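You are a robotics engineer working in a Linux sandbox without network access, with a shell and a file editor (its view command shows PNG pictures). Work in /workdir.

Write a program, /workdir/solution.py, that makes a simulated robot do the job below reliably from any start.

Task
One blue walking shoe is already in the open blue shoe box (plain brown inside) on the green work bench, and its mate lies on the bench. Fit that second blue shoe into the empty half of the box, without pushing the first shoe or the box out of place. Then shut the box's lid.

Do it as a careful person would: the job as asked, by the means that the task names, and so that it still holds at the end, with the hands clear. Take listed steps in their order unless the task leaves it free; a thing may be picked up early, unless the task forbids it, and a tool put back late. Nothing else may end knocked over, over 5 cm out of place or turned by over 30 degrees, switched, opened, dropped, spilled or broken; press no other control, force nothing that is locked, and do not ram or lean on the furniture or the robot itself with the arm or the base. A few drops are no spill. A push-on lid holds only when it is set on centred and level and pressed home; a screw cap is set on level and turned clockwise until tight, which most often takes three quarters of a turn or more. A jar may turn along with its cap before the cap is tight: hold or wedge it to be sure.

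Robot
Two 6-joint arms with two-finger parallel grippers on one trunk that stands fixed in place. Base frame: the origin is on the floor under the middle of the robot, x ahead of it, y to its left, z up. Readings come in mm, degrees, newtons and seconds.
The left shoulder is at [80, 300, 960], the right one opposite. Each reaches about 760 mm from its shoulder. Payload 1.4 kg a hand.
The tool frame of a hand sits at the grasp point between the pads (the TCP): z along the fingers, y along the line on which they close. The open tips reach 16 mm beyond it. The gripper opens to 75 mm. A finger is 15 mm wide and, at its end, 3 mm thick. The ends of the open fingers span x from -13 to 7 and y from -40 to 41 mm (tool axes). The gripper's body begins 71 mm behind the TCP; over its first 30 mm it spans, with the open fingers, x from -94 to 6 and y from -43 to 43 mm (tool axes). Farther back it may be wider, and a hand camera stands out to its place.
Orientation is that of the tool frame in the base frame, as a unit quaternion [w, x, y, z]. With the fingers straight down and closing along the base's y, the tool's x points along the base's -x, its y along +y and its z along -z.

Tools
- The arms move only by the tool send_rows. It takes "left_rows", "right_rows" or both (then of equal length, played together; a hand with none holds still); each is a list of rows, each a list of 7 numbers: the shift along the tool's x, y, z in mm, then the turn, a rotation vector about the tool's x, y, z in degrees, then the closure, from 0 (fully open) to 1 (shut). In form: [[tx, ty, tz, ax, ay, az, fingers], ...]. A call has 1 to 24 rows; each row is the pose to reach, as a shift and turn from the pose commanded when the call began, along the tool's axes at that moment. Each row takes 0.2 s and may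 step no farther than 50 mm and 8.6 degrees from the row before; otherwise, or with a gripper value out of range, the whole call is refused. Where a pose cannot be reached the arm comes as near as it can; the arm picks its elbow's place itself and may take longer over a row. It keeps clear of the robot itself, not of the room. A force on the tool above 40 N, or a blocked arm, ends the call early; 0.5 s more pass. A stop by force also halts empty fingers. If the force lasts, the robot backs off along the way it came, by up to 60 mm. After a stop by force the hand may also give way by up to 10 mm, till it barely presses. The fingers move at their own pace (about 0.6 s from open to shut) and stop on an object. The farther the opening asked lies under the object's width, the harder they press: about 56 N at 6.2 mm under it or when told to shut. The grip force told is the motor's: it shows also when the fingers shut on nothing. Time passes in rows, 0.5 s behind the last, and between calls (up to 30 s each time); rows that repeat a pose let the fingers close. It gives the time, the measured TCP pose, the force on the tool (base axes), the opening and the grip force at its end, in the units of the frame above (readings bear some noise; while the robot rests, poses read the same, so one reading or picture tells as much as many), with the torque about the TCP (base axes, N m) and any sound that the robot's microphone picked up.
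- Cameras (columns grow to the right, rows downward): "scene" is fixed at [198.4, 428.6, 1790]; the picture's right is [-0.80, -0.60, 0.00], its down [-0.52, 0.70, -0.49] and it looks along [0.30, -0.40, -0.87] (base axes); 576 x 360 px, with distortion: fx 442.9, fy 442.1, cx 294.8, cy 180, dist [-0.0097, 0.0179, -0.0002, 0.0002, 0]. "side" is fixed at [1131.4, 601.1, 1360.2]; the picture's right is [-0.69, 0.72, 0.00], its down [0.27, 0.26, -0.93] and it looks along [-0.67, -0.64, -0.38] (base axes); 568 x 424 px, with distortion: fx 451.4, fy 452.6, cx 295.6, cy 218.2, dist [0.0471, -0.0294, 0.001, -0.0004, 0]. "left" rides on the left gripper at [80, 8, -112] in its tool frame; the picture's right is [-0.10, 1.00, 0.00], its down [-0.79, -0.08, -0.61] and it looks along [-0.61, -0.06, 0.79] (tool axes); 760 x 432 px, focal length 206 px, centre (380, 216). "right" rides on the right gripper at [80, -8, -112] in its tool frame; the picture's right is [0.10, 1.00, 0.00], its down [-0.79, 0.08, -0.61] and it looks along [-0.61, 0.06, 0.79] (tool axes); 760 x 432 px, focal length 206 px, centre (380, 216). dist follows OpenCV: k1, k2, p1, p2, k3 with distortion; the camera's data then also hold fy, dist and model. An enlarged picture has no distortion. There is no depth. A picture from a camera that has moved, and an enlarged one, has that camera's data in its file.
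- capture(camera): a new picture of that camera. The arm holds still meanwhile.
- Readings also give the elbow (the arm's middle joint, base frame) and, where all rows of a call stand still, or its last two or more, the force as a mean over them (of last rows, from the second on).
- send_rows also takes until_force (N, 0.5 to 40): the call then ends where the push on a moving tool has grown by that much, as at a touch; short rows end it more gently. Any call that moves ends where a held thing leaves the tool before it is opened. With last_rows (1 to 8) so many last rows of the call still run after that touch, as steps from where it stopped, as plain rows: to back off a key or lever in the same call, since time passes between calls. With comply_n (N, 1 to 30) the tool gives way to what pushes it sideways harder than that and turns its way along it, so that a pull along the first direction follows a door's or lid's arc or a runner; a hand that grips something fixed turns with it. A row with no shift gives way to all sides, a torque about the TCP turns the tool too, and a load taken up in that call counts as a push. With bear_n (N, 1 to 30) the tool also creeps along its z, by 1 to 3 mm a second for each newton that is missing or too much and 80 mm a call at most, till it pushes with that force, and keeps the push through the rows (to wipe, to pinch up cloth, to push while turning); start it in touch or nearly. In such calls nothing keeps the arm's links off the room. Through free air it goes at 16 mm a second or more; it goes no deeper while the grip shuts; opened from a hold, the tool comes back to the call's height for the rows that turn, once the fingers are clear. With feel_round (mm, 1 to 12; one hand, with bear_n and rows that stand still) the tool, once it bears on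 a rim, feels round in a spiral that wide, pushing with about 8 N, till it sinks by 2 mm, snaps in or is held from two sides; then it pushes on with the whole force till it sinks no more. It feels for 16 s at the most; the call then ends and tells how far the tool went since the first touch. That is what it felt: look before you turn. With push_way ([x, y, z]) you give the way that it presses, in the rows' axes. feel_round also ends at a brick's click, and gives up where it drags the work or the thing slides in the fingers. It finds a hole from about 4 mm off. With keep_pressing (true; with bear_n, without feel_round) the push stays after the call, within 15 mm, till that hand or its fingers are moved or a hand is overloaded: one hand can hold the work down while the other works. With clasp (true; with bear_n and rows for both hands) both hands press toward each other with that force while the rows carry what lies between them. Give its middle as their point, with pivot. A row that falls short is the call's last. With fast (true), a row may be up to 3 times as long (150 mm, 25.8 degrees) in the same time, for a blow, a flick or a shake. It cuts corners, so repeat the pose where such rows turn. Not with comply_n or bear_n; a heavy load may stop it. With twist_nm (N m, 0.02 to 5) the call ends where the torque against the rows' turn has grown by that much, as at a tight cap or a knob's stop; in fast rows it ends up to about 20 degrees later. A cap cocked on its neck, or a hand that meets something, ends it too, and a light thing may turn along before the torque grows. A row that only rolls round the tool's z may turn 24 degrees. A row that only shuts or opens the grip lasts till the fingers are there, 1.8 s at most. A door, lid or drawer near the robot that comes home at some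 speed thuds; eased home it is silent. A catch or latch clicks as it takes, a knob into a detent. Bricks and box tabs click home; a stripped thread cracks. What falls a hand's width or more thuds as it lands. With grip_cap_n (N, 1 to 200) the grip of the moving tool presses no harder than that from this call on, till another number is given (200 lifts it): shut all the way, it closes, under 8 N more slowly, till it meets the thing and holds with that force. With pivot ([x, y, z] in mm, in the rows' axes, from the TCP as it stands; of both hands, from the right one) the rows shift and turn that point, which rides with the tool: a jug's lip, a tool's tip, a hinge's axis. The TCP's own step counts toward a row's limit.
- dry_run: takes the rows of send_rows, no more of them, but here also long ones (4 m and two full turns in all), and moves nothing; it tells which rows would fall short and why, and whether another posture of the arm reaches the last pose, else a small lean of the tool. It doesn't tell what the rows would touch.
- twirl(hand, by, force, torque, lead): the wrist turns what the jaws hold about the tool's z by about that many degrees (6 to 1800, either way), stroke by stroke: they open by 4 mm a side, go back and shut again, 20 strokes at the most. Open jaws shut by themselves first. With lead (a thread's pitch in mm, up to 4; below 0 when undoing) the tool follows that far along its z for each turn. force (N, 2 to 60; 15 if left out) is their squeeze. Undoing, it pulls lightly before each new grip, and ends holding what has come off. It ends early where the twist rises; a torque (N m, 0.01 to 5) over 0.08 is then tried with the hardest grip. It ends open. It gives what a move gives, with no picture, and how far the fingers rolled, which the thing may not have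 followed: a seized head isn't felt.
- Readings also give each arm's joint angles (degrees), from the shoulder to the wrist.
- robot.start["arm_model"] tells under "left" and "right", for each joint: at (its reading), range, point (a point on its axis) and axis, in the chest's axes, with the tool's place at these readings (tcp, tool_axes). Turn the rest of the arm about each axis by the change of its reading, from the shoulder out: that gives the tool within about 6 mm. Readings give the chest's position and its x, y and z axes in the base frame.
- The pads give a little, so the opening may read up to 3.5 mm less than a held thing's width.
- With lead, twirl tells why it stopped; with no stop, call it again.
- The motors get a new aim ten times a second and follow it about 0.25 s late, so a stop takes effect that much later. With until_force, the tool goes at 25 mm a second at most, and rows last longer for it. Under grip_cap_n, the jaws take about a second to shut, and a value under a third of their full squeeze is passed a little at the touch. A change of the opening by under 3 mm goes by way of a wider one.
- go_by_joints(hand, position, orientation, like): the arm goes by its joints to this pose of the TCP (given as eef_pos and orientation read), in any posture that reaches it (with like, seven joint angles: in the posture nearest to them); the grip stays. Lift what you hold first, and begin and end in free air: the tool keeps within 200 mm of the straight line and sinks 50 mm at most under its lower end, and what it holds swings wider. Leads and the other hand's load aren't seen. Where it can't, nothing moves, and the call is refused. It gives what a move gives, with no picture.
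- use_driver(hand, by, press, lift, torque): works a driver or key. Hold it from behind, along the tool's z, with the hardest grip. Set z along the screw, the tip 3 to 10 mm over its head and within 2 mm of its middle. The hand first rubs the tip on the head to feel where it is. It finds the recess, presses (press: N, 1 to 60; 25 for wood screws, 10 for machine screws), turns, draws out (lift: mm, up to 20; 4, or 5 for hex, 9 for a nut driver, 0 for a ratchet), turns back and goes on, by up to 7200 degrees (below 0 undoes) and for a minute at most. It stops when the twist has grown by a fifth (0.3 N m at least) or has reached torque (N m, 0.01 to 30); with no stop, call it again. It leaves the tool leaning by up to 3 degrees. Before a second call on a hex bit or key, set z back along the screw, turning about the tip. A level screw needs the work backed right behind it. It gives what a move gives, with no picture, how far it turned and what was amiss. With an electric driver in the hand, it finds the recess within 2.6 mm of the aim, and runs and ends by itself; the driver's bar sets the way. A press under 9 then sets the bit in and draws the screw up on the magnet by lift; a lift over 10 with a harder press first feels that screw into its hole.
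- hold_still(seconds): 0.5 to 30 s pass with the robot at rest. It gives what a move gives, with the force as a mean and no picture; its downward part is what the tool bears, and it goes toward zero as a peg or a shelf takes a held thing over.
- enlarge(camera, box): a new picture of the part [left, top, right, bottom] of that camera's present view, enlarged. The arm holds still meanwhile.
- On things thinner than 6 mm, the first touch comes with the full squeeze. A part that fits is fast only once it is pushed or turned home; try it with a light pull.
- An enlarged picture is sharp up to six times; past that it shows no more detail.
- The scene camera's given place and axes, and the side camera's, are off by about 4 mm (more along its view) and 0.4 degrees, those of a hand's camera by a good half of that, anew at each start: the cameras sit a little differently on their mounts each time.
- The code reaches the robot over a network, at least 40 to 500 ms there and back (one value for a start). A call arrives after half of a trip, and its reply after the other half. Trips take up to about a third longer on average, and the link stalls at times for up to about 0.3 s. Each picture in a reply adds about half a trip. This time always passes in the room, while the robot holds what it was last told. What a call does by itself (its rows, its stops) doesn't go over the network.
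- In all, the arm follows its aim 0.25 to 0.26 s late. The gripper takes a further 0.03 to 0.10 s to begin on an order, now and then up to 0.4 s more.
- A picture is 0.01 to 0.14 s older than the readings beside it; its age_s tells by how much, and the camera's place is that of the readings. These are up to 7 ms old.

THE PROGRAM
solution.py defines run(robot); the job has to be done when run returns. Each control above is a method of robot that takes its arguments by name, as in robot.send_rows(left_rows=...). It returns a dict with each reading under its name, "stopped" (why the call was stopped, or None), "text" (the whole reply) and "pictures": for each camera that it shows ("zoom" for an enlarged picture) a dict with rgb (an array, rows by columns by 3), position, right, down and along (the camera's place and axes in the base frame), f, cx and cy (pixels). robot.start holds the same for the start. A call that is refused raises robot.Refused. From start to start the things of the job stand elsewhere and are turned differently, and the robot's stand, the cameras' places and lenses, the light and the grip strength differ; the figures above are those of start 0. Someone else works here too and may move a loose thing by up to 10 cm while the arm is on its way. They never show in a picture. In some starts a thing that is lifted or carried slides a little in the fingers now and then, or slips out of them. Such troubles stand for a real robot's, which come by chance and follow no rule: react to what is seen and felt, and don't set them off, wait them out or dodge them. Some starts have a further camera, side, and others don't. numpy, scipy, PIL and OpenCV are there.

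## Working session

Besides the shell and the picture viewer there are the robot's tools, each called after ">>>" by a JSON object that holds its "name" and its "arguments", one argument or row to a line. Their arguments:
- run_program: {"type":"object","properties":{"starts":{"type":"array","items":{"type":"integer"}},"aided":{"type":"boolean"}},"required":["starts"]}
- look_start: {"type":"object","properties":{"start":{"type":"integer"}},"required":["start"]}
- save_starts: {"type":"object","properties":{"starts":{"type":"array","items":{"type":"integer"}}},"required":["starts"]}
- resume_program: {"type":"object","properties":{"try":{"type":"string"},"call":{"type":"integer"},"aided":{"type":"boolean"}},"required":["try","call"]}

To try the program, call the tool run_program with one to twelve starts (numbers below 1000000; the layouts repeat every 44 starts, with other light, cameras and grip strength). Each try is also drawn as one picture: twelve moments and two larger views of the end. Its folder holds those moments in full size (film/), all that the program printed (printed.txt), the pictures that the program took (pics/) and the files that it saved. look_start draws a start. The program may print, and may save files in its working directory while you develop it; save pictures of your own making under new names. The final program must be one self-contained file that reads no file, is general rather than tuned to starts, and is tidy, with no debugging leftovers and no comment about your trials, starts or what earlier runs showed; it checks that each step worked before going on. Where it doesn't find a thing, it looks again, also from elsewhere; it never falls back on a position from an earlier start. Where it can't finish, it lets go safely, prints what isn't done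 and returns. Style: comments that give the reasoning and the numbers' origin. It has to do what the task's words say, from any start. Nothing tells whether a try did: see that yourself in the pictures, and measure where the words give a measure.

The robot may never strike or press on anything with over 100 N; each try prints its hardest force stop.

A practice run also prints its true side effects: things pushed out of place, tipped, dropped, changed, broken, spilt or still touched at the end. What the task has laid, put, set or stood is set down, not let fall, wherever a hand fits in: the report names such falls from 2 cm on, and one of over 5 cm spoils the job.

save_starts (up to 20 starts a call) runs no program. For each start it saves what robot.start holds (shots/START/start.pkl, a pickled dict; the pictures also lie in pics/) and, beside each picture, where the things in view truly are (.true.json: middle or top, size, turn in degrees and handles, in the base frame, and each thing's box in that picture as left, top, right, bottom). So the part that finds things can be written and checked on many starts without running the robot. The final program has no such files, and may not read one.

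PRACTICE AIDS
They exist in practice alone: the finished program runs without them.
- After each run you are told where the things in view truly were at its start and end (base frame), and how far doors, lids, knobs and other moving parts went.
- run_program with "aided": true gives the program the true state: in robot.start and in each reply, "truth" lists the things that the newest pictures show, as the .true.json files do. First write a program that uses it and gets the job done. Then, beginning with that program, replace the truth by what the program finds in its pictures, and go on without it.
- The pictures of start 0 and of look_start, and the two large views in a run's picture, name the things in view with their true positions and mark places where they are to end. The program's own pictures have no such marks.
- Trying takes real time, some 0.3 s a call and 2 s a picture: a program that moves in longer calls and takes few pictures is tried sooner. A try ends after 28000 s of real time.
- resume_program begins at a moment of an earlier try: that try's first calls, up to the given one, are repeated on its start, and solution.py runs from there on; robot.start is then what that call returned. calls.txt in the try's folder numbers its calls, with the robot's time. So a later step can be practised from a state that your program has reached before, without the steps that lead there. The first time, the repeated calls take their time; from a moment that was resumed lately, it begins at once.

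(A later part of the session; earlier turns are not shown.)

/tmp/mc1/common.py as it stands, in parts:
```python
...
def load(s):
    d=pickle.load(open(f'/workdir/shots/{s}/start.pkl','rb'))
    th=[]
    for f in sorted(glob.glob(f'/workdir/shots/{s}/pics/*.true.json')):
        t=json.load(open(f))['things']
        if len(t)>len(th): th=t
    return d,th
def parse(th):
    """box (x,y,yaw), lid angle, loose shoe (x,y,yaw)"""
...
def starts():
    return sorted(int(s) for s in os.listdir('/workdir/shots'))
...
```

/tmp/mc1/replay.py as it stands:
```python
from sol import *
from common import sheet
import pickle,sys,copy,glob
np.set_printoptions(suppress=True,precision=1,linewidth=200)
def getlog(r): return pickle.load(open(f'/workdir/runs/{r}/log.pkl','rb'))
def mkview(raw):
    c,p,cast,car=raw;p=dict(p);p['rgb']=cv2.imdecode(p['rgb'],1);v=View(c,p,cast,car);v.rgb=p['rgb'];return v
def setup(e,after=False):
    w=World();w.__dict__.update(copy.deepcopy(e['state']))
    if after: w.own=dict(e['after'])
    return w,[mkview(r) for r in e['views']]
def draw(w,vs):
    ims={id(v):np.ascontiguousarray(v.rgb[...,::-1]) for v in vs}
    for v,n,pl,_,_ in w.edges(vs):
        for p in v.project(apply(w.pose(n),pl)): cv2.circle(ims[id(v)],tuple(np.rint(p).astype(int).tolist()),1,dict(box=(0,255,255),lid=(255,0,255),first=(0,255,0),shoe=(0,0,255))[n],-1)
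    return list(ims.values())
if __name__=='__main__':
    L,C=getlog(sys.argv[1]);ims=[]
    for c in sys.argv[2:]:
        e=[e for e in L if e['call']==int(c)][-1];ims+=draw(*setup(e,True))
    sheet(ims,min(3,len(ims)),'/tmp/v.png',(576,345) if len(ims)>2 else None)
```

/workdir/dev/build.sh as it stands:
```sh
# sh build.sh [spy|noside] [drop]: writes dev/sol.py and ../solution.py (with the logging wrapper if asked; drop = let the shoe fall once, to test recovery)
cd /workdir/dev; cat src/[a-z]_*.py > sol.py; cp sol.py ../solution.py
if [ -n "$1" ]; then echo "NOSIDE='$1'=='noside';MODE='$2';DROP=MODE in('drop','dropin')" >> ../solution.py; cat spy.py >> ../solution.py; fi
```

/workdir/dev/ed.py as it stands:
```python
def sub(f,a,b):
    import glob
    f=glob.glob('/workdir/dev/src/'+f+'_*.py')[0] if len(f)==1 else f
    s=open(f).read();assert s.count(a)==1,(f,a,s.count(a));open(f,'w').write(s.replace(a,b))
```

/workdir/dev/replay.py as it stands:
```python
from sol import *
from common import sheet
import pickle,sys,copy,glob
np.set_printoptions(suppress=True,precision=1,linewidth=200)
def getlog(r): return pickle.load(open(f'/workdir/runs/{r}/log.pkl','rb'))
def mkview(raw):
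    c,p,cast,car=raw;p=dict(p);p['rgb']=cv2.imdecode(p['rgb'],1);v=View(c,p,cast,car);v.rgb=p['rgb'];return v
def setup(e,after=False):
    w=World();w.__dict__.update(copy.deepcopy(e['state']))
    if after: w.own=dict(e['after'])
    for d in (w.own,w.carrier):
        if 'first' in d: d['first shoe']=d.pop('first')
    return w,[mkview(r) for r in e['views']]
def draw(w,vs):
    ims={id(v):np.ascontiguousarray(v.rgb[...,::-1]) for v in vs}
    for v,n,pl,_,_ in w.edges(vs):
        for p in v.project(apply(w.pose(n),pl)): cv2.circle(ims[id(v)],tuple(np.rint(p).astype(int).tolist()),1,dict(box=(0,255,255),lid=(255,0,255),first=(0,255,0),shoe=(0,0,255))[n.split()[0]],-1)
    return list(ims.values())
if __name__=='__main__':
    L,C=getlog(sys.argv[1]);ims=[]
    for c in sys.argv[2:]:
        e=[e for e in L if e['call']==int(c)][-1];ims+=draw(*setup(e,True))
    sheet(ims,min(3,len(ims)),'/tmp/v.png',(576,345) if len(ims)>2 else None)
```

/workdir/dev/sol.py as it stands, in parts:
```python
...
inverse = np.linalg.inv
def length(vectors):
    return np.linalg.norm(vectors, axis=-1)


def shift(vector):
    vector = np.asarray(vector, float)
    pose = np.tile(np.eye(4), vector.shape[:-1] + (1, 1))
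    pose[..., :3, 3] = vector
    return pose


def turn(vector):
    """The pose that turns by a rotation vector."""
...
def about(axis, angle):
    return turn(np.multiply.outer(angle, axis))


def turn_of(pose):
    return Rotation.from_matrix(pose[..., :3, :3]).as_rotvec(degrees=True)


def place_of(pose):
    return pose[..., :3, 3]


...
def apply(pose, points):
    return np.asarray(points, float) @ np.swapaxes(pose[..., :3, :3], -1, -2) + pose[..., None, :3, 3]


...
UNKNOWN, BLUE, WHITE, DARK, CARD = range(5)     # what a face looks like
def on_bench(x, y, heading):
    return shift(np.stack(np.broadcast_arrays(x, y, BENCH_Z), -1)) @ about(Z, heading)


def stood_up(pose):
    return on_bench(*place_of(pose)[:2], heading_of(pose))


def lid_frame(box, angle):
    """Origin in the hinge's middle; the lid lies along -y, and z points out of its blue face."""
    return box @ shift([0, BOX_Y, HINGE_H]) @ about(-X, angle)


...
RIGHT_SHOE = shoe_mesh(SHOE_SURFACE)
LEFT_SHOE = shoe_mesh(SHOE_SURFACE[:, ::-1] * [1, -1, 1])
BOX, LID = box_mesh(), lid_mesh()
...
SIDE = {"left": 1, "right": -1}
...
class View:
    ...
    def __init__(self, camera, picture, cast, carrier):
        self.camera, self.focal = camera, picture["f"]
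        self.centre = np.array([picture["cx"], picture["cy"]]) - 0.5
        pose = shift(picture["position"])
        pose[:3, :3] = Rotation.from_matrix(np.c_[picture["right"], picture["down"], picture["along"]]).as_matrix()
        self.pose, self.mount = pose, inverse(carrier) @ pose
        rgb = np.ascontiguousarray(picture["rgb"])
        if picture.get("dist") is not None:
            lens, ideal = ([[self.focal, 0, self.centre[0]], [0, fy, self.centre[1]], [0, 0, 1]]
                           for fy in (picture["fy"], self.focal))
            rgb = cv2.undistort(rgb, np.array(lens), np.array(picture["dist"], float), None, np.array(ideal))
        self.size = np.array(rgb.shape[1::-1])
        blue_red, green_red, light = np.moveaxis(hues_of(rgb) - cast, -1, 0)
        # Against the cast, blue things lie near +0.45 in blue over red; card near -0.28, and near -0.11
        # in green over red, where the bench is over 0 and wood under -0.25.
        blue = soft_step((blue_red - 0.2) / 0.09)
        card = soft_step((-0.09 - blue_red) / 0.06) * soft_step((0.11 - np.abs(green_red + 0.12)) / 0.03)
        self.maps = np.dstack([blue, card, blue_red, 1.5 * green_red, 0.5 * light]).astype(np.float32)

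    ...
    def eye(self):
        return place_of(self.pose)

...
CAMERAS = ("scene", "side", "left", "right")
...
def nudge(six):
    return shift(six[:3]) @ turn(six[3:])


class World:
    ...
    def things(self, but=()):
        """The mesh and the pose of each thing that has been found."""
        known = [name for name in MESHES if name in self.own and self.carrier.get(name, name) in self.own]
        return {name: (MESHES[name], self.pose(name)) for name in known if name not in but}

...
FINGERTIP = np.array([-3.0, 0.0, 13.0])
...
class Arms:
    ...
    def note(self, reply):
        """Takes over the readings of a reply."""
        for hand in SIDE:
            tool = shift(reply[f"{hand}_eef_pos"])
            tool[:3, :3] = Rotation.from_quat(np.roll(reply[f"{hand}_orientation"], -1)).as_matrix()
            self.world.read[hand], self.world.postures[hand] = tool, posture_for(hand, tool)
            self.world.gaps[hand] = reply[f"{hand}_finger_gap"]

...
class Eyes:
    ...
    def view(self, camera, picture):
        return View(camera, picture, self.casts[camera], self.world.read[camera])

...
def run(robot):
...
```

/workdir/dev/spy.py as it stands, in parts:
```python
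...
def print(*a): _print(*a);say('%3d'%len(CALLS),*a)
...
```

```bash
cd /workdir/dev; export OMP_NUM_THREADS=1; cat ../runs/033_start941/dbg.txt; cut -c1-165 ../runs/033_start937/dbg.txt; python replay.py 033_start941 1 3
```

```text
  3 look box[-9.1  2.  -0.1] lid+1 sc.bo=0.19/190
cpu 14 calls 6
  3 look box[-1.2 -5.4  0.4] lid+1 sc.bo=0.70/178
  6 look box[-1.5 -5.1  0.5] lid+1 shoe[ 0.9 -2.4  0.  -0.7  0. ] sc.bo=0.93/81 sc.sh=0.84/191
 12 look box[-0.3 -4.2  0.4] lid+1 shoe[ 0.7 -2.3  0.  -0.7  0. ] sc.bo=0.81/680 sc.sh=0.84/275
route 0.4 right [1,180,43,-62,7.0] None 756
 18 look box[ 0.1 -1.5  0.6] lid+1 shoe[-0.  -2.5  0.  -0.8  0. ] sc.bo=0.92/85 sc.sh=0.85/191 ri.bo=0.76/168 ri.sh=0.78/125
 23 look box[-0.8  1.4  0.5] lid+1 shoe[-26.8 -59.    0.  -11.7   0. ] sc.bo=0.78/89 sc.sh=0.06/186 ri.bo=0.75/170 ri.sh=0.12/106
 26 look box[-1.9 -2.1  0.8] lid+1 shoe[ 1.7 -2.9  0.  -0.4  0. ] sc.bo=0.82/72 sc.sh=0.81/203
 26 Looking again: the shoe is no longer where it was.
 31 look box[ 0.2 -3.3  0.4] lid+1 shoe[ 1.7 -2.5  0.  -0.2  0. ] sc.bo=0.79/664 sc.sh=0.79/342
route 0.4 right [1,180,43,-62,7.0] None 759
 37 look box[-0.8 -1.   0.6] lid+1 shoe[ 1.6 -1.7  0.  -0.5  0. ] sc.bo=0.82/68 sc.sh=0.81/269 ri.bo=0.76/167 ri.sh=0.76/111
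 42 look box[-1.2 -0.8  0.6] lid+1 shoe[ 2.2 -1.7  0.  -0.4  0. ] sc.bo=0.82/71 sc.sh=0.79/242 ri.bo=0.76/156 ri.sh=0.76/120
 50 Looking again: the right arm did not get there (stopped in row 1 (right hand): the held thing left the tool; the commanded pose is now the measured one).
 54 look box[ 0.8 -2.8  0.4] lid+1 shoe[ 0.9 -2.8  0.  -1.   0. ] sc.bo=0.79/375 sc.sh=0.80/339
route 1.0 right [1,180,35,-43,7.0] None 760
 60 look box[ 0.1 -1.1  0.6] lid+1 shoe[ 0.5 -2.3  0.  -1.2  0. ] sc.bo=0.81/69 sc.sh=0.80/261 ri.bo=0.77/171 ri.sh=0.80/102
 64 look box[ 0.  -1.3  0.5] lid+1 shoe[ 1.  -1.8  0.  -1.2  0. ] sc.bo=0.82/70 sc.sh=0.79/238 ri.bo=0.76/169 ri.sh=0.78/119
 75 look box[  0.7 -11.1  -0.2] lid+1 shoe[-9.8 -5.2 18.1 -1.7 -1.9] sc.bo=0.82/42 sc.sh=0.77/222 ri.bo=0.50/128 ri.sh=0.32/77
 76 Looking again: the right arm did not get there (stopped in row 8 (right hand): the held thing left the tool; the commanded pose is now the measured one).
 80 look box[ 1.6 -2.3  0.5] lid+1 shoe[-29.2  -8.1   0.   22.9   0. ] sc.bo=0.79/389 sc.sh=0.15/347
 83 look sc.bo=0.82/51 sc.sh=0.80/249
route 2.5 right [1,180,43,-62,7.0] None 816
 89 look box[-0.8 -1.1  0.5] lid+1 shoe[ 2.2 -1.1  0.  -0.4  0. ] sc.bo=0.81/52 sc.sh=0.81/253 ri.bo=0.80/117 ri.sh=0.76/130
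 93 look box[-0.7 -0.3  0.4] lid+1 shoe[ 2.  -1.1  0.  -0.4  0. ] sc.bo=0.81/53 sc.sh=0.80/223 ri.bo=0.81/70 ri.sh=0.77/116
 98 Looking again: the right arm did not get there (stopped in row 4 (right hand): the held thing left the tool; the commanded pose is now the measured one).
102 look box[ 1.1 -2.7  0.4] lid+1 shoe[ 1.6 -2.4  0.  -0.4  0. ] sc.bo=0.78/356 sc.sh=0.79/288
route 2.6 right [-1,180,35,-43,7.0] (array([ 455., -320.]), 80) 833
route 2.6 right [-1,180,35,-43,7.0] (array([ 455., -320.]), 80) 783
108 look box[-0.3 -1.3  0.7] lid+1 shoe[ 1.4 -1.8  0.  -0.9  0. ] sc.bo=0.80/51 sc.sh=0.80/230 ri.bo=0.74/114 ri.sh=0.75/88
115 look box[-0.9  0.2  0.6] lid+1 shoe[ 1.3 -1.   0.  -1.   0. ] sc.bo=0.81/51 sc.sh=0.78/202 ri.bo=0.77/112 ri.sh=0.72/98
125 look box[-2.1 -1.   0.6] lid+1 shoe[ 0.1 -2.7  2.8 -1.   1.3] sc.bo=0.75/18 sc.sh=0.76/137 ri.bo=0.80/109 ri.sh=0.51/76
130 look box[-2.  -2.5  0.5] lid+1 shoe[-2.2 -1.7  2.4 -0.6  0.2] sc.bo=0.84/26 sc.sh=0.70/112 ri.sh=0.50/80
141 look box[-0.5 -2.7  0.4] lid+1 shoe[ 0.5 -2.4  0.  -0.6  0. ] sc.bo=0.79/349 sc.sh=0.80/242
route 1.0 right [-1,0,35,-72,7.0] None 829
147 look sc.bo=0.84/44 sc.sh=0.82/184 ri.bo=0.63/42 ri.sh=0.71/128
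153 look box[-2.4 -2.3  0.4] lid+1 shoe[ 0.4 -2.7  0.  -0.6  0. ] sc.bo=0.83/43 sc.sh=0.81/175 ri.bo=0.58/38 ri.sh=0.71/140
161 look box[-3.4 -4.   0.2] lid+1 shoe[ 0.7  0.3  0.5 -0.4  0.6] sc.bo=0.84/23 sc.sh=0.75/167 ri.bo=0.76/20 ri.sh=0.74/86
165 look box[-1.2 -2.4  0.4] lid+1 shoe[ 0.   0.5  0.2 -0.9  2.5] sc.bo=0.78/290 sc.sh=0.84/111 ri.bo=0.64/100 ri.sh=0.82/86
172 look box[-0.4 -3.2  0.4] lid+1 shoe[-0.9  0.9  1.9 -1.3 -1.2] sc.bo=0.77/292 sc.sh=0.85/110 ri.bo=0.52/70 ri.sh=0.83/87
177 look box[-0.9 -2.5  0.4] lid+1 shoe[ 0.3  0.7  0.8 -0.8 -1.7] sc.bo=0.78/293 sc.sh=0.89/122 ri.bo=0.69/161 ri.sh=0.65/62
186 look box[-1.5 -2.1  0.4] lid+1 shoe[ 0.5 -0.3  0.  -1.1  0. ] sc.bo=0.78/290 sc.sh=0.91/130 ri.bo=0.68/173 ri.sh=0.72/65
189 look box[-0.8 -4.2  0.4] lid+1 shoe[ 0.3  0.2  0.  -0.9  0. ] sc.bo=0.78/304 sc.sh=0.93/141
191 see_lid 151 box[-0.1 -6.   0.4] lid+1 shoe[ 0.5  0.4  0.  -1.1  0. ]
196 look box[-0.2 -4.4  0.5] lid+1 shoe[ 0.3  0.4  0.  -1.1  0. ] sc.bo=0.64/213 sc.sh=0.91/108 le.bo=0.67/87
199 see_lid 151 box[-0.1 -3.8  0.5] lid+1 shoe[ 0.3  0.3  0.  -1.1  0. ]
203 slid False [1.1 0.1] lid 151 true 150.0
206 slid False [1.5 0.8] lid 143 true 141.0
209 slid False [ 3.1 -0.8] lid 136 true 122.1
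212 slid False [ 3.  -0.8] lid 128 true 121.8
215 slid False [ 3.4 -0.6] lid 121 true 111.9
218 slid False [0.7 0.3] lid 113 true 111.9
221 slid False [1.  0.2] lid 105 true 103.4
224 slid False [1.1 0.4] lid 98 true 96.4
227 slid False [1.6 0.1] lid 90 true 87.4
# 231 ['heard: thud']
236 see_lid 2 box[ 0.3 -9.  -0.1] lid+2 shoe[-6.2  2.9  0.  -0.1  0. ]
239 look box[  1.6 -11.4  -0.1] lid+2 shoe[-9.   2.8  0.  -0.3  0. ] sc.bo=0.80/249
241 see_lid 2 box[  1.1 -10.3  -0.1] lid+2 shoe[-10.9   3.2   0.   -0.3   0. ]
241 Done: both shoes are in the box, and its lid is shut.
cpu 138 calls 241
```

View /tmp/v.png

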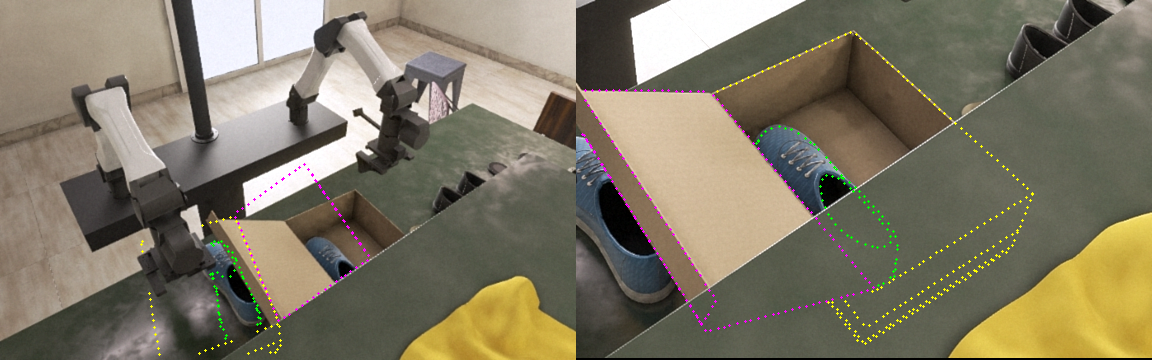

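```bash
cd /workdir/dev; python - <<'E'
from ed import sub
sub('g','''for name in names if name in self.world.own])''','''for name in names if name in self.world.things()])''')
E
sh build.sh noside; grep -n "world.own\[\|pose(\"box\")\|pose(\"shoe\")" src/g_job.py | wc -l
```

```text
23
```

>>> {"name": "run_program", "arguments": {
  "starts": [941],
  "aided": true
}}

```text
start 941: the program crashed; ended at 21 s after 6 calls; force stops 0; side effects: none; picture: runs/034_start941/film.png
truly, at the start (base frame, mm): walking shoe middle [450.0, -194.0, 819.0], turned 177.0 degrees; blue shoe box top [600.0, 62.0, 783.0], turned 175.0 degrees; blue shoe box lid middle [581.0, -150.0, 948.0], turned to 150.0 degrees (shut 0.0, open 150.0); right bench drawer middle [456.0, -337.0, 662.0], slid to 0.0 (shut 0.0, open 330.0); sole brush middle [600.0, -403.0, 797.0], turned -70.0 degrees; middle bench drawer middle [456.0, 170.0, 662.0], slid to 0.0 (shut 0.0, open 330.0); olive duster middle [656.0, 284.0, 793.0], its own corners [[718.0, 346.0, 781.0], [599.0, 325.0, 782.0], [599.0, 255.0, 782.0], [720.0, 249.0, 782.0]], 36% lying open; school shoe middle [671.0, 425.0, 815.0], turned 4.0 degrees; blue shoe box middle [600.0, 62.0, 833.0], turned 175.0 degrees; walking shoe middle [592.0, 10.0, 823.0], turned 175.0 degrees; tie of the olive duster middle [755.0, 280.0, 782.0]; school shoe middle [669.0, 535.0, 815.0], turned 4.0 degrees; dark shoe brush middle [830.0, 280.0, 799.0], turned -84.0 degrees; right small cupboard door middle [824.0, -269.0, 1002.0], turned to 0.0 degrees (shut 0.0, open 112.0); left bench drawer middle [456.0, 677.0, 662.0], slid to 0.0 (shut 0.0, open 330.0)
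truly, at the end (base frame, mm): walking shoe middle [450.0, -194.0, 819.0], turned 177.0 degrees; blue shoe box top [600.0, 62.0, 783.0], turned 175.0 degrees; blue shoe box lid middle [581.0, -150.0, 948.0], turned to 150.0 degrees (shut 0.0, open 150.0)
truly, parts that move: blue shoe box lid turns from 0 (shut) to 150 (open) degrees: 150 at the start, 150 to 150 on the way, 150 at the end; right bench drawer slides from 0 (shut) to 330 (open) mm: 0 at the start, 0 to 0 on the way, 0 at the end; middle bench drawer slides from 0 (shut) to 330 (open) mm: 0 at the start, 0 to 0 on the way, 0 at the end; right small cupboard door turns from 0 (shut) to 112 (open) degrees: 0 at the start, 0 to 0 on the way, 0 at the end; left bench drawer slides from 0 (shut) to 330 (open) mm: 0 at the start, 0 to 0 on the way, 0 at the end
Traceback (most recent call last):
  File "solution.py", line 1944, in run
    try:_run(Spy(robot))
        ~~~~^^^^^^^^^^^^
  File "solution.py", line 1809, in run
    job.work()
    ~~~~~~~~^^
  File "solution.py", line 1802, in work
    self.persist(step)
    ~~~~~~~~~~~~^^^^^^
  File "solution.py", line 1786, in persist
    if step():
       ~~~~^^
  File "solution.py", line 1688, in box_the_shoe
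    self.survey(*(["box", "first shoe", "shoe"] if self.last_touched is None else ["box", "shoe"]))
    ~~~~~~~~~~~^^^^^^^^^^^^^^^^^^^^^^^^^^^^^^^^^^^^^^^^^^^^^^^^^^^^^^^^^^^^^^^^^^^^^^^^^^^^^^^^^^^^
  File "solution.py", line 1494, in survey
    found = self.look(*[[name] for name in names if name in self.world.things()])
  File "solution.py", line 1876, in look
    f=_look(s,*a,**k);report(s.world,'look',f);return f
  File "solution.py", line 1415, in look
    found = self.world.fit(views)
  File "solution.py", line 1868, in fit
    st=copy.deepcopy({k:getattr(w,k) for k in('own','read','postures','gaps','carrier')});f=_fit(w,views)
                                                                                            ~~~~^^^^^^^^^
  File "solution.py", line 608, in fit
    unknowns = np.c_[place_of(begun), turn_of(begun)][free] / spreads[free]
                     ~~~~~~~~^^^^^^^
  File "solution.py", line 65, in place_of
    return pose[..., :3, 3]
           ~~~~^^^^^^^^^^^^
IndexError: too many indices for array: array is 1-dimensional, but 2 were indexed
```

```bash
cd /workdir/dev; cut -c1-165 ../runs/034_start941/dbg.txt
```

```text
  3 look box[-9.2  2.  -0.1] lid+1 sc.bo=0.19/190
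cpu 13 calls 6
```

```bash
cd /workdir/dev; export OMP_NUM_THREADS=1 OPENBLAS_NUM_THREADS=1; python - <<'E'
from ed import sub
sub('d','''        cameras = sorted({view.camera for view in views})
''','''        if not views:
            return {}
        cameras = sorted({view.camera for view in views})
''')
E
sh build.sh noside; cat common.py | head -40; cat > fuzz.py <<'E'
"""The whole program against a crude, spiteful mock robot: only meant to flush out exceptions."""
import sol,sys,time,traceback
from sol import *
from common import load,parse,starts
COL={BLUE:(70,110,150),WHITE:(225,220,205),DARK:(15,15,15),CARD:(170,145,120)}
class Mock:
    class Refused(Exception): pass
    def __init__(s,seed):
        r=s.r=np.random.default_rng(seed);s.n=int(r.choice(starts()));d,th=load(s.n);b,l,g=parse(th)
        s.box,s.lid,s.shoe,s.held=on_bench(*b),l,on_bench(*g),None
        s.p={k:r.choice([0,0,v/3,v]) for k,v in dict(stop=.1,refuse=.05,slip=.3,move=.05,blank=.6,gap=.3,lid=.05,far=.02).items()}
        s.blind=[c for c in CAMERAS if r.random()<.15];s.calls=0;s.t0=time.time()
        s.tool={};s.gap={}
        for h in SIDE:
            t=shift(d[h+'_eef_pos']);t[:3,:3]=Rotation.from_quat(np.roll(d[h+'_orientation'],-1)).as_matrix();s.tool[h]=t;s.gap[h]=75
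        s.cams={}
        for c,p in d['pictures'].items():
            if c=='side' and r.random()<.5: continue
            T=shift(p['position']);T[:3,:3]=np.c_[p['right'],p['down'],p['along']]
            s.cams[c]=(inverse(s.tool[c])@T if c in SIDE else T,p['f'],p['cx'],p['cy'],p['rgb'].shape)
        s.start=s.reply();s.start['pictures']={c:s.render(c) for c in s.cams}
    def hit(s,k): return s.r.random()<s.p[k]
    def reply(s,stop=None):
        s.calls+=1
        if time.time()-s.t0>150: raise TimeoutError
        o=dict(stopped=stop,text='')
        for h in SIDE: o.update({h+'_eef_pos':place_of(s.tool[h]).copy(),h+'_orientation':np.roll(Rotation.from_matrix(s.tool[h][:3,:3]).as_quat(),1),h+'_finger_gap':s.gap[h]})
        return o
    def render(s,c,box=None):
        T,f,cx,cy,shape=s.cams[c]
        if c in SIDE: T=s.tool[c]@T
        if box:
            assert 0<=box[0]<box[2]<=shape[1] and 0<=box[1]<box[3]<=shape[0],box
            k=min(shape[1]/(box[2]-box[0]),shape[0]/(box[3]-box[1]));f,cx,cy=f*k,(cx-box[0])*k,(cy-box[1])*k
        im=np.full(shape,(70,85,66),np.uint8);im[:shape[0]//8]=200 if not box else im[0,0]
        if c not in s.blind and not s.hit('blank'):
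            rows,cols=np.mgrid[1:shape[0]:2,1:shape[1]:2];dep=np.full(shape[:2],1e9,np.float32)
            for m,P in ((BOX,s.box),(LID,lid_frame(s.box,s.lid)),(LEFT_SHOE,s.box@shift([3,53,4])),(RIGHT_SHOE,s.shoe)):
                Q=apply(inverse(T)@P,m.points)[m.faces];N=np.cross(Q[:,1]-Q[:,0],Q[:,2]-Q[:,0]);off=(N*Q[:,0]).sum(1)
                px=Q[...,:2]/np.maximum(Q[...,2:],1)*f+[cx-.5,cy-.5]
                for i in np.flatnonzero(Q[...,2].min(1)>5):
                    lo=np.clip(np.floor(px[i].min(0)),0,shape[1::-1]).astype(int);hi=np.clip(np.ceil(px[i].max(0))+1,0,shape[1::-1]).astype(int)
                    if (hi<=lo).any(): continue
                    mk=cv2.fillConvexPoly(np.zeros((hi-lo)[::-1],np.uint8),np.rint(px[i]-lo).astype(np.int32),1)>0
                    z=off[i]/(N[i,0]*(np.arange(lo[0],hi[0])-cx)/f+N[i,1]*(np.arange(lo[1],hi[1])[:,None]-cy)/f+N[i,2]+1e-9);z=z.clip(Q[i,:,2].min(),Q[i,:,2].max())
                    D=dep[lo[1]:hi[1],lo[0]:hi[0]];mk&=z<D;D[mk]=z[mk];im[lo[1]:hi[1],lo[0]:hi[0]][mk]=np.array(COL[(m.front if off[i]<0 else m.back)[i]])*(.75+.25*abs(N[i,2])/length(N[i]))
        return dict(rgb=im,position=place_of(T),right=T[:3,0],down=T[:3,1],along=T[:3,2],f=f,cx=cx,cy=cy)
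    def capture(s,camera): return dict(s.reply(),pictures={camera:s.render(camera)})
    def enlarge(s,camera,box): return dict(s.reply(),pictures={'zoom':s.render(camera,box)})
    def hold_still(s,seconds): return s.reply()
    def drop(s):
        s.held=None;s.shoe=stood_up(s.shoe)
    def send_rows(s,**k):
        (name,rows),=k.items();h=name[:-5];rows=np.array(rows);assert 1<=len(rows)<=24 and np.isfinite(rows).all()
        P=np.array([np.eye(4)]+[nudge(r[:6]) for r in rows]);st=inverse(P[:-1])@P[1:]
        assert length(place_of(st)).max()<=50 and length(turn_of(st)).max()<=8.6,'row too long'
        if s.hit('refuse'): raise s.Refused('no')
        stop='force %d'%s.r.integers(9) if s.hit('stop') else None
        s.tool[h]=s.tool[h]@P[s.r.integers(len(P)) if stop else -1];g=75*(1-rows[-1,6])
        if s.held==h:
            s.shoe=s.tool[h]@s.hold
            if g>10: s.drop()
            elif s.hit('slip'):
                if s.r.random()<.6: s.hold=turn(s.r.normal(0,(3,15,3)))@s.hold;s.shoe=s.tool[h]@s.hold
                else:
                    s.drop();stop=s.r.choice([None,'left %d'%s.r.integers(9)])
                    if s.r.random()<.4: s.shoe=shift(40*Z)@s.shoe@about(X,s.r.choice([-85,85]))
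        elif g<1<s.gap[h] and length(place_of(s.tool[h]-s.shoe))<130 and not s.hit('gap'): s.held=h;s.hold=inverse(s.tool[h])@s.shoe
        s.gap[h]=5 if s.held==h else g
        if not s.held and s.hit('move'): s.shoe=shift([*s.r.normal(0,40,2),0])@s.shoe
        if not s.held and s.hit('far'): s.shoe=shift([*s.r.normal(0,400,2),0])@s.shoe
        if s.hit('far'): s.box=shift([*s.r.normal(0,50,2),0])@s.box
        if s.hit('lid'): s.lid=s.r.choice([0,12,30,60,80,100,150])
        if s.gap[h]<1:
            x,y,z=apply(inverse(lid_frame(s.box,0))@s.tool[h],[FINGERTIP])[0];a=np.degrees(np.arctan2(z,-y))
            if abs(x)<160 and np.hypot(y,z)<215 and 0<a<s.lid: s.lid=a if a>65 else 0
        return s.reply(stop)
sol.colour_cast=lambda p:np.zeros(3)
for seed in range(*map(int,sys.argv[1:])):
    m=Mock(seed);out=[];sol.print=out.append
    try: run(m);r=out[-1][:5]+out[-1].split('reason')[-1][:60]
    except TimeoutError: r='timeout'
    except Exception: r='CRASH\n'+''.join(traceback.format_exc().splitlines(1)[-14:])
    print(seed,m.n,m.calls,len(out),'%.0fs'%(time.time()-m.t0),r,flush=True)
E
(timeout 560 python fuzz.py 0 100 2 > /tmp/f0 2>&1 & timeout 560 python fuzz.py 1 100 2 > /tmp/f1 2>&1; wait); cat /tmp/f0 /tmp/f1
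```

```text
import pickle, json, glob, os, numpy as np, cv2
def load(s):
    d=pickle.load(open(f'/workdir/shots/{s}/start.pkl','rb'))
    th=[]
    for f in sorted(glob.glob(f'/workdir/shots/{s}/pics/*.true.json')):
        t=json.load(open(f))['things']
        if len(t)>len(th): th=t
    return d,th
def parse(th):
    """box (x,y,yaw), lid angle, loose shoe (x,y,yaw)"""
    lid=[t for t in th if t['name'].endswith('box lid')]
    b=[t for t in th if t['name']=='blue shoe box']
    if b: c=b[0].get('centre',b[0].get('top')); box=np.array([c[0],c[1],b[0]['yaw']])
    else:
        a=-np.array(lid[0]['axis']); box=np.array([lid[0]['pivot'][0]+111*a[1],lid[0]['pivot'][1]-111*a[0],np.degrees(np.arctan2(a[1],a[0]))])
    sh=[t for t in th if t['name']=='walking shoe']
    sh.sort(key=lambda t:np.hypot(t['centre'][0]-box[0],t['centre'][1]-box[1]))
    return box,(lid[0]['now'] if lid else 150.),np.array(sh[-1]['centre'][:2]+[sh[-1]['yaw']])
def starts():
    return sorted(int(s) for s in os.listdir('/workdir/shots'))
def sheet(ims,n,path,size=None):
    if size: ims=[cv2.resize(i,size,interpolation=cv2.INTER_AREA) for i in ims]
    H=max(i.shape[0] for i in ims); W=max(i.shape[1] for i in ims)
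    o=np.zeros((H*((len(ims)+n-1)//n),W*n,3),np.uint8)
    for k,i in enumerate(ims): o[k//n*H:k//n*H+i.shape[0],k%n*W:k%n*W+i.shape[1]]=i
    cv2.imwrite(path,o)
0 308007 213 3 150s timeout
2 264006 67 1 155s timeout
4 616 73 3 156s timeout
1 35 138 6 151s timeout
3 176004 49 1 157s timeout
5 440 75 1 155s timeout
```

>>> {"name": "run_program", "arguments": {
  "starts": [941],
  "aided": true
}}

```text
start 941: the program ran to its end; ended at 943 s after 320 calls; force stops 0; side effects: none; picture: runs/035_start941/film.png
truly, at the start (base frame, mm): walking shoe middle [450.0, -194.0, 819.0], turned 177.0 degrees; blue shoe box top [600.0, 62.0, 783.0], turned 175.0 degrees; blue shoe box lid middle [581.0, -150.0, 948.0], turned to 150.0 degrees (shut 0.0, open 150.0); right bench drawer middle [456.0, -337.0, 662.0], slid to 0.0 (shut 0.0, open 330.0); sole brush middle [600.0, -403.0, 797.0], turned -70.0 degrees; middle bench drawer middle [456.0, 170.0, 662.0], slid to 0.0 (shut 0.0, open 330.0); olive duster middle [656.0, 284.0, 793.0], its own corners [[718.0, 346.0, 781.0], [599.0, 325.0, 782.0], [599.0, 255.0, 782.0], [720.0, 249.0, 782.0]], 36% lying open; school shoe middle [671.0, 425.0, 815.0], turned 4.0 degrees; blue shoe box middle [600.0, 62.0, 833.0], turned 175.0 degrees; walking shoe middle [592.0, 10.0, 823.0], turned 175.0 degrees; tie of the olive duster middle [755.0, 280.0, 782.0]; school shoe middle [669.0, 535.0, 815.0], turned 4.0 degrees; dark shoe brush middle [830.0, 280.0, 799.0], turned -84.0 degrees; right small cupboard door middle [824.0, -269.0, 1002.0], turned to 0.0 degrees (shut 0.0, open 112.0); left bench drawer middle [456.0, 677.0, 662.0], slid to 0.0 (shut 0.0, open 330.0)
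truly, at the end (base frame, mm): walking shoe middle [611.0, 109.0, 823.0], turned -5.0 degrees; blue shoe box top [600.0, 62.0, 783.0], turned 175.0 degrees; blue shoe box lid middle [588.0, -67.0, 1004.0], turned to 99.7 degrees (shut 0.0, open 150.0)
truly, parts that move: blue shoe box lid turns from 0 (shut) to 150 (open) degrees: 150 at the start, 99.6 to 150 on the way, 99.7 at the end; right bench drawer slides from 0 (shut) to 330 (open) mm: 0 at the start, 0 to 0 on the way, 0 at the end; middle bench drawer slides from 0 (shut) to 330 (open) mm: 0 at the start, 0 to 0 on the way, 0 at the end; right small cupboard door turns from 0 (shut) to 112 (open) degrees: 0 at the start, 0 to 0 on the way, 0 at the end; left bench drawer slides from 0 (shut) to 330 (open) mm: 0 at the start, 0 to 0 on the way, 0 at the end; left small cupboard door turns from 0 (shut) to 112 (open) degrees: 0 at the start, 0 to 0 on the way, 0 at the end
Looking again: the shoe is no longer where it was.
Looking again: no hand can bring the shoe into the box from where it lies.
Looking again: the shoe is no longer where it was.
Looking again: the shoe is no longer where it was.
Looking again: the shoe is no longer where it was.
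Not done: the second shoe is not in the box and the lid is not shut.  The reason: the shoe is no longer where it was.
```

```bash
cd /workdir/dev; cut -c1-165 ../runs/035_start941/dbg.txt
```

```text
  3 look box[-9.1  2.  -0.1] lid+1 sc.bo=0.19/190
  6 look
  9 look box[-9.1  2.2 -0.2] lid+1 sc.bo=0.19/186
 15 look sc.bo=0.01/179 ri.bo=0.57/121
 22 look sc.bo=0.09/204 ri.bo=0.66/168
 26 look sc.bo=0.05/152
 32 look box[  6.2 -15.4  -4.3] lid+1 sc.bo=0.01/171 ri.bo=0.80/157
 39 look sc.bo=0.00/141 ri.bo=0.56/103
 46 look box[ -2.6 -16.9  -4.4] lid+1 sc.bo=0.02/152 le.bo=0.68/191
 50 look box[-1.7 -0.9 -0.1] lid+1 shoe[-1.1  0.6  0.   0.3  0. ] sc.sh=0.73/143
route 6.3 right [1,180,0,-38,-25] (array([ 355., -230.]), -60) 1118
route 2.1 right [1,180,15,-58,7.0] (array([ 405., -140.]), 120) 1216
 56 look box[ 3.3 -0.3 -0. ] lid+1 shoe[ 4.1  0.3  0.  -0.   0. ] sc.bo=0.19/149 sc.sh=0.71/65 ri.bo=0.54/70 ri.sh=0.60/90
 59 look box[-0.3  0.3 -0.1] lid+1 shoe[ 3.1 -1.4  0.  -1.1  0. ] sc.bo=0.19/187 sc.sh=0.76/52
 62 see_lid 151 box[ 5.   0.1 -0.1] lid+1 shoe[ 4.4  0.4  0.  -0.   0. ]
 66 slid False [ 4.7 -0.1] lid 151 true 150.0
 69 slid False [ 6.6 -0.7] lid 144 true 145.9
 72 slid False [ 7.7 -1.5] lid 136 true 137.6
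 75 slid False [ 7.5 -1.7] lid 129 true 129.8
 78 slid False [ 4.3 -1.1] lid 122 true 122.7
 81 slid False [4.2 2.7] lid 115 true 114.7
 84 slid False [2.9 1. ] lid 107 true 107.5
 87 slid False [1.2 2. ] lid 100 true 99.6
 90 slid False [1.2 2. ] lid 100 true 99.6
 93 see_lid 101 box[ 3.9 -1.8 -0.2] lid+1 shoe[ 6.6 -0.6  0.   0.2  0. ]
 98 look box[ 4.7 -2.1 -0.1] lid+1 shoe[ 5.  -0.5  0.   0.   0. ] sc.bo=0.37/693 sc.sh=0.74/364
101 look sc.bo=0.27/281 sc.sh=0.76/98
104 look sc.bo=0.28/326 sc.sh=0.79/69
111 look box[ 3.1 -2.9 -0.3] lid+1 shoe[ 5.1 -1.7  0.  -0.9  0. ] sc.bo=0.30/312 sc.sh=0.75/55 le.bo=0.67/85
route 2.1 right [1,180,15,-38,7.0] (array([ 430., -200.]), -60) 1452
119 look box[0.3 0.1 0. ] lid+1 shoe[ 2.4 -0.4 -0.  -0.2  0. ] sc.bo=0.91/98 sc.sh=0.72/181 ri.bo=0.78/186 ri.sh=0.82/108
124 look box[-1.   2.8  0.1] lid-0 shoe[ 1.2  0.4 -0.  -0.4  0. ] sc.bo=0.90/98 sc.sh=0.71/163 ri.bo=0.88/187 ri.sh=0.79/116
135 look box[-0.4  3.2  0. ] lid+2 shoe[1.2 2.6 5.2 0.  0.4] sc.bo=0.84/108 sc.sh=0.66/111 ri.bo=0.88/191 ri.sh=0.80/93
140 look box[2.9 4.  0.3] lid+2 shoe[ 3.9  2.1  6.8 -0.3  0.2] sc.bo=0.77/98 sc.sh=0.74/119 ri.bo=0.95/195 ri.sh=0.79/94
152 look box[ 4.9 -0.7 -0.1] lid+2 shoe[ 4.5 -0.8  0.  -0.5  0. ] sc.bo=0.41/385 sc.sh=0.79/275
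155 look sc.bo=0.26/281 sc.sh=0.80/84
route 0.9 left [-1,0,35,-72,7.0] None 1276
162 look box[-1.8 -2.8 -0.7] lid+1 shoe[-2.6  2.1  0.   0.1  0. ] sc.bo=0.78/107 sc.sh=0.75/179 le.bo=0.66/55 le.sh=0.71/119
167 look box[-0.5 -5.6 -0.1] lid+2 shoe[ 3.3 -0.3  0.  -0.4  0. ] sc.bo=0.85/102 sc.sh=0.78/175 le.bo=0.51/111 le.sh=0.77/130
178 look box[-1.1 -5.6 -0. ] lid+1 shoe[ 2.7  0.5  3.1 -0.   0.8] sc.bo=0.85/98 sc.sh=0.75/156 le.bo=0.45/116 le.sh=0.74/95
183 look box[ 0.8 -4.3  0. ] lid+1 shoe[ 1.9  0.7  4.1 -0.3 -0.1] sc.bo=0.16/228 sc.sh=0.58/99 le.bo=0.72/72 le.sh=0.85/93
186 look box[-0.2 -3.8 -0.1] lid+7 shoe[ 2.3 -0.1  4.1 -0.8 -1.2] sc.bo=0.18/254 sc.sh=0.52/123
191 look box[ 1.4 -3.9 -0. ] lid+1 shoe[ 2.7  2.1  4.6 -1.2 -0.8] sc.bo=0.18/229 sc.sh=0.57/108 le.bo=0.59/74 le.sh=0.83/95
194 look box[-1.9 -3.7 -0.2] lid+7 shoe[-0.3  2.4  6.4 -1.4  1.9] sc.bo=0.20/249 sc.sh=0.60/117
199 look box[ 3.2 -4.1 -0. ] lid+1 shoe[ 3.5  2.5  7.9 -1.5  0.7] sc.bo=0.21/264 sc.sh=0.29/86 le.bo=0.71/143 le.sh=0.75/43
202 look box[-74.1   4.   -0.2] lid+1 shoe[-74.1   3.9   8.5  -0.8   4.1] sc.bo=0.23/221 sc.sh=0.30/110
211 look box[ 1.8 -4.6 -0.1] lid+1 shoe[-4.1  1.3  0.  -1.2  0. ] sc.bo=0.22/261 sc.sh=0.27/61 le.bo=0.77/134 le.sh=0.73/63
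215 look box[ 6.7 -4.1 -0. ] lid+1 shoe[ 6.5 -1.7  0.   0.9  0. ] sc.bo=0.30/549 sc.sh=0.37/223
218 look sc.bo=0.25/276 sc.sh=0.32/106
221 look sc.bo=0.39/254 sc.sh=0.36/141
224 look sc.bo=0.46/194 sc.sh=0.61/82
route 9.2 left [1,0,52,-54,7.0] (array([580., 280.]), -20) 1520
230 look box[ 0.1 -0.3 -0. ] lid+1 shoe[  0.3  -8.7 -11.4   8.5  19. ] sc.bo=0.41/204 sc.sh=0.37/73 le.bo=0.72/72 le.sh=0.46/145
233 look box[ 4.7 -0.2 -0.3] lid+1 shoe[  6.6  -7.6 -12.3   7.3  17.4] sc.bo=0.38/251 sc.sh=0.39/66
236 look box[ 5.3 -0.5 -0.4] lid+1 shoe[ 60.1  18.2  36.3 -32.4  43.7] sc.bo=0.71/101 sc.sh=0.53/62
236 Looking again: the shoe is no longer where it was.
240 look box[ 4.  -2.9  0. ] lid+1 shoe[ 51.5  17.1  26.  -35.9  54.9] sc.bo=0.40/404 sc.sh=0.58/153
243 look sc.bo=0.24/283 sc.sh=0.61/49
246 look sc.bo=0.73/101 sc.sh=0.54/114
249 look sc.bo=0.49/183 sc.sh=0.62/83
route inf None None None 1499
255 look sc.bo=0.24/280 sc.sh=0.79/52 le.bo=0.69/75
256 Looking again: no hand can bring the shoe into the box from where it lies.
260 look sc.bo=0.31/505 sc.sh=0.69/141
263 look sc.bo=0.25/281 sc.sh=0.71/55
route inf None None None 1666
269 look box[ 2.5 -2.8  0.1] lid+1 shoe[ 13.4 -15.4 -18.6   5.5  28.5] sc.bo=0.25/278 sc.sh=0.65/61 le.bo=0.77/85 le.sh=0.39/34
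272 look box[ 4.4 -1.7 -0.3] lid+1 shoe[ 16.9 -14.7 -16.8   4.9  27.5] sc.bo=0.39/235 sc.sh=0.57/91
275 look box[ 4.8  1.2 -0.3] lid+1 shoe[ 16.9 -12.3 -10.9  13.9  36.2] sc.bo=0.46/194 sc.sh=0.60/83
275 Looking again: the shoe is no longer where it was.
279 look box[ 6.  -0.5 -0.1] lid+1 shoe[ 17.1 -13.8 -13.   15.2  34.6] sc.bo=0.32/493 sc.sh=0.67/124
282 look sc.bo=0.25/278 sc.sh=0.67/50
route 9.4 left [1,0,52,-54,7.0] (array([505., 280.]), -20) 1609
288 look box[ 0.1 -1.4 -0.1] lid+1 shoe[  1.  -10.9 -18.4   9.6  22.3] sc.bo=0.41/202 sc.sh=0.34/62 le.bo=0.75/73 le.sh=0.52/112
291 look box[ 5.6 -0.7 -0.3] lid+1 shoe[ 10.2 -10.7 -18.2   8.9  19.1] sc.bo=0.37/263 sc.sh=0.41/54
294 look box[ 5.5 -0.1 -0.5] lid+1 shoe[ 20.9 -41.7  92.5 148.4  46.6] sc.bo=0.74/128 sc.sh=0.51/58
294 Looking again: the shoe is no longer where it was.
298 look box[ 6.8 -1.5  0. ] lid+1 shoe[ 20.7 -38.1  91.1 152.2  50.6] sc.bo=0.44/437 sc.sh=0.38/165
301 look sc.bo=0.25/282 sc.sh=0.42/61
304 look sc.bo=0.77/157 sc.sh=0.35/114
307 look sc.bo=0.45/203 sc.sh=0.63/91
route 9.2 left [1,0,52,-54,7.0] (array([505., 280.]), -20) 1672
313 look box[-0.3 -0.5 -0.2] lid+1 shoe[ -1.3  -7.5 -14.8   7.4  20.6] sc.bo=0.40/209 sc.sh=0.44/80 le.bo=0.74/73 le.sh=0.50/121
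316 look box[ 5.3 -1.1 -0.2] lid+1 shoe[  6.2  -8.9 -14.    8.8  18. ] sc.bo=0.37/270 sc.sh=0.38/63
319 look box[ 8.2 -0.5 -0.2] lid+1 shoe[74.2 -6.9  0.7 -0.6 36.3] sc.bo=0.60/178 sc.sh=0.49/63
319 Looking again: the shoe is no longer where it was.
319 Not done: the second shoe is not in the box and the lid is not shut.  The reason: the shoe is no longer where it was.
cpu 630 calls 320
```

```bash
cd /workdir/dev; wc -l src/*; cat build.sh
```

```text
   95 src/a_geometry.py
  142 src/b_shapes.py
   99 src/c_arm.py
  483 src/d_vision.py
  375 src/e_plan.py
  128 src/f_robot.py
  494 src/g_job.py
 1816 total
# sh build.sh [spy|noside] [drop]: writes dev/sol.py and ../solution.py (with the logging wrapper if asked; drop = let the shoe fall once, to test recovery)
cd /workdir/dev; cat src/[a-z]_*.py > sol.py; cp sol.py ../solution.py
if [ -n "$1" ]; then echo "NOSIDE='$1'=='noside';MODE='$2';DROP=MODE in('drop','dropin')" >> ../solution.py; cat spy.py >> ../solution.py; fi
```

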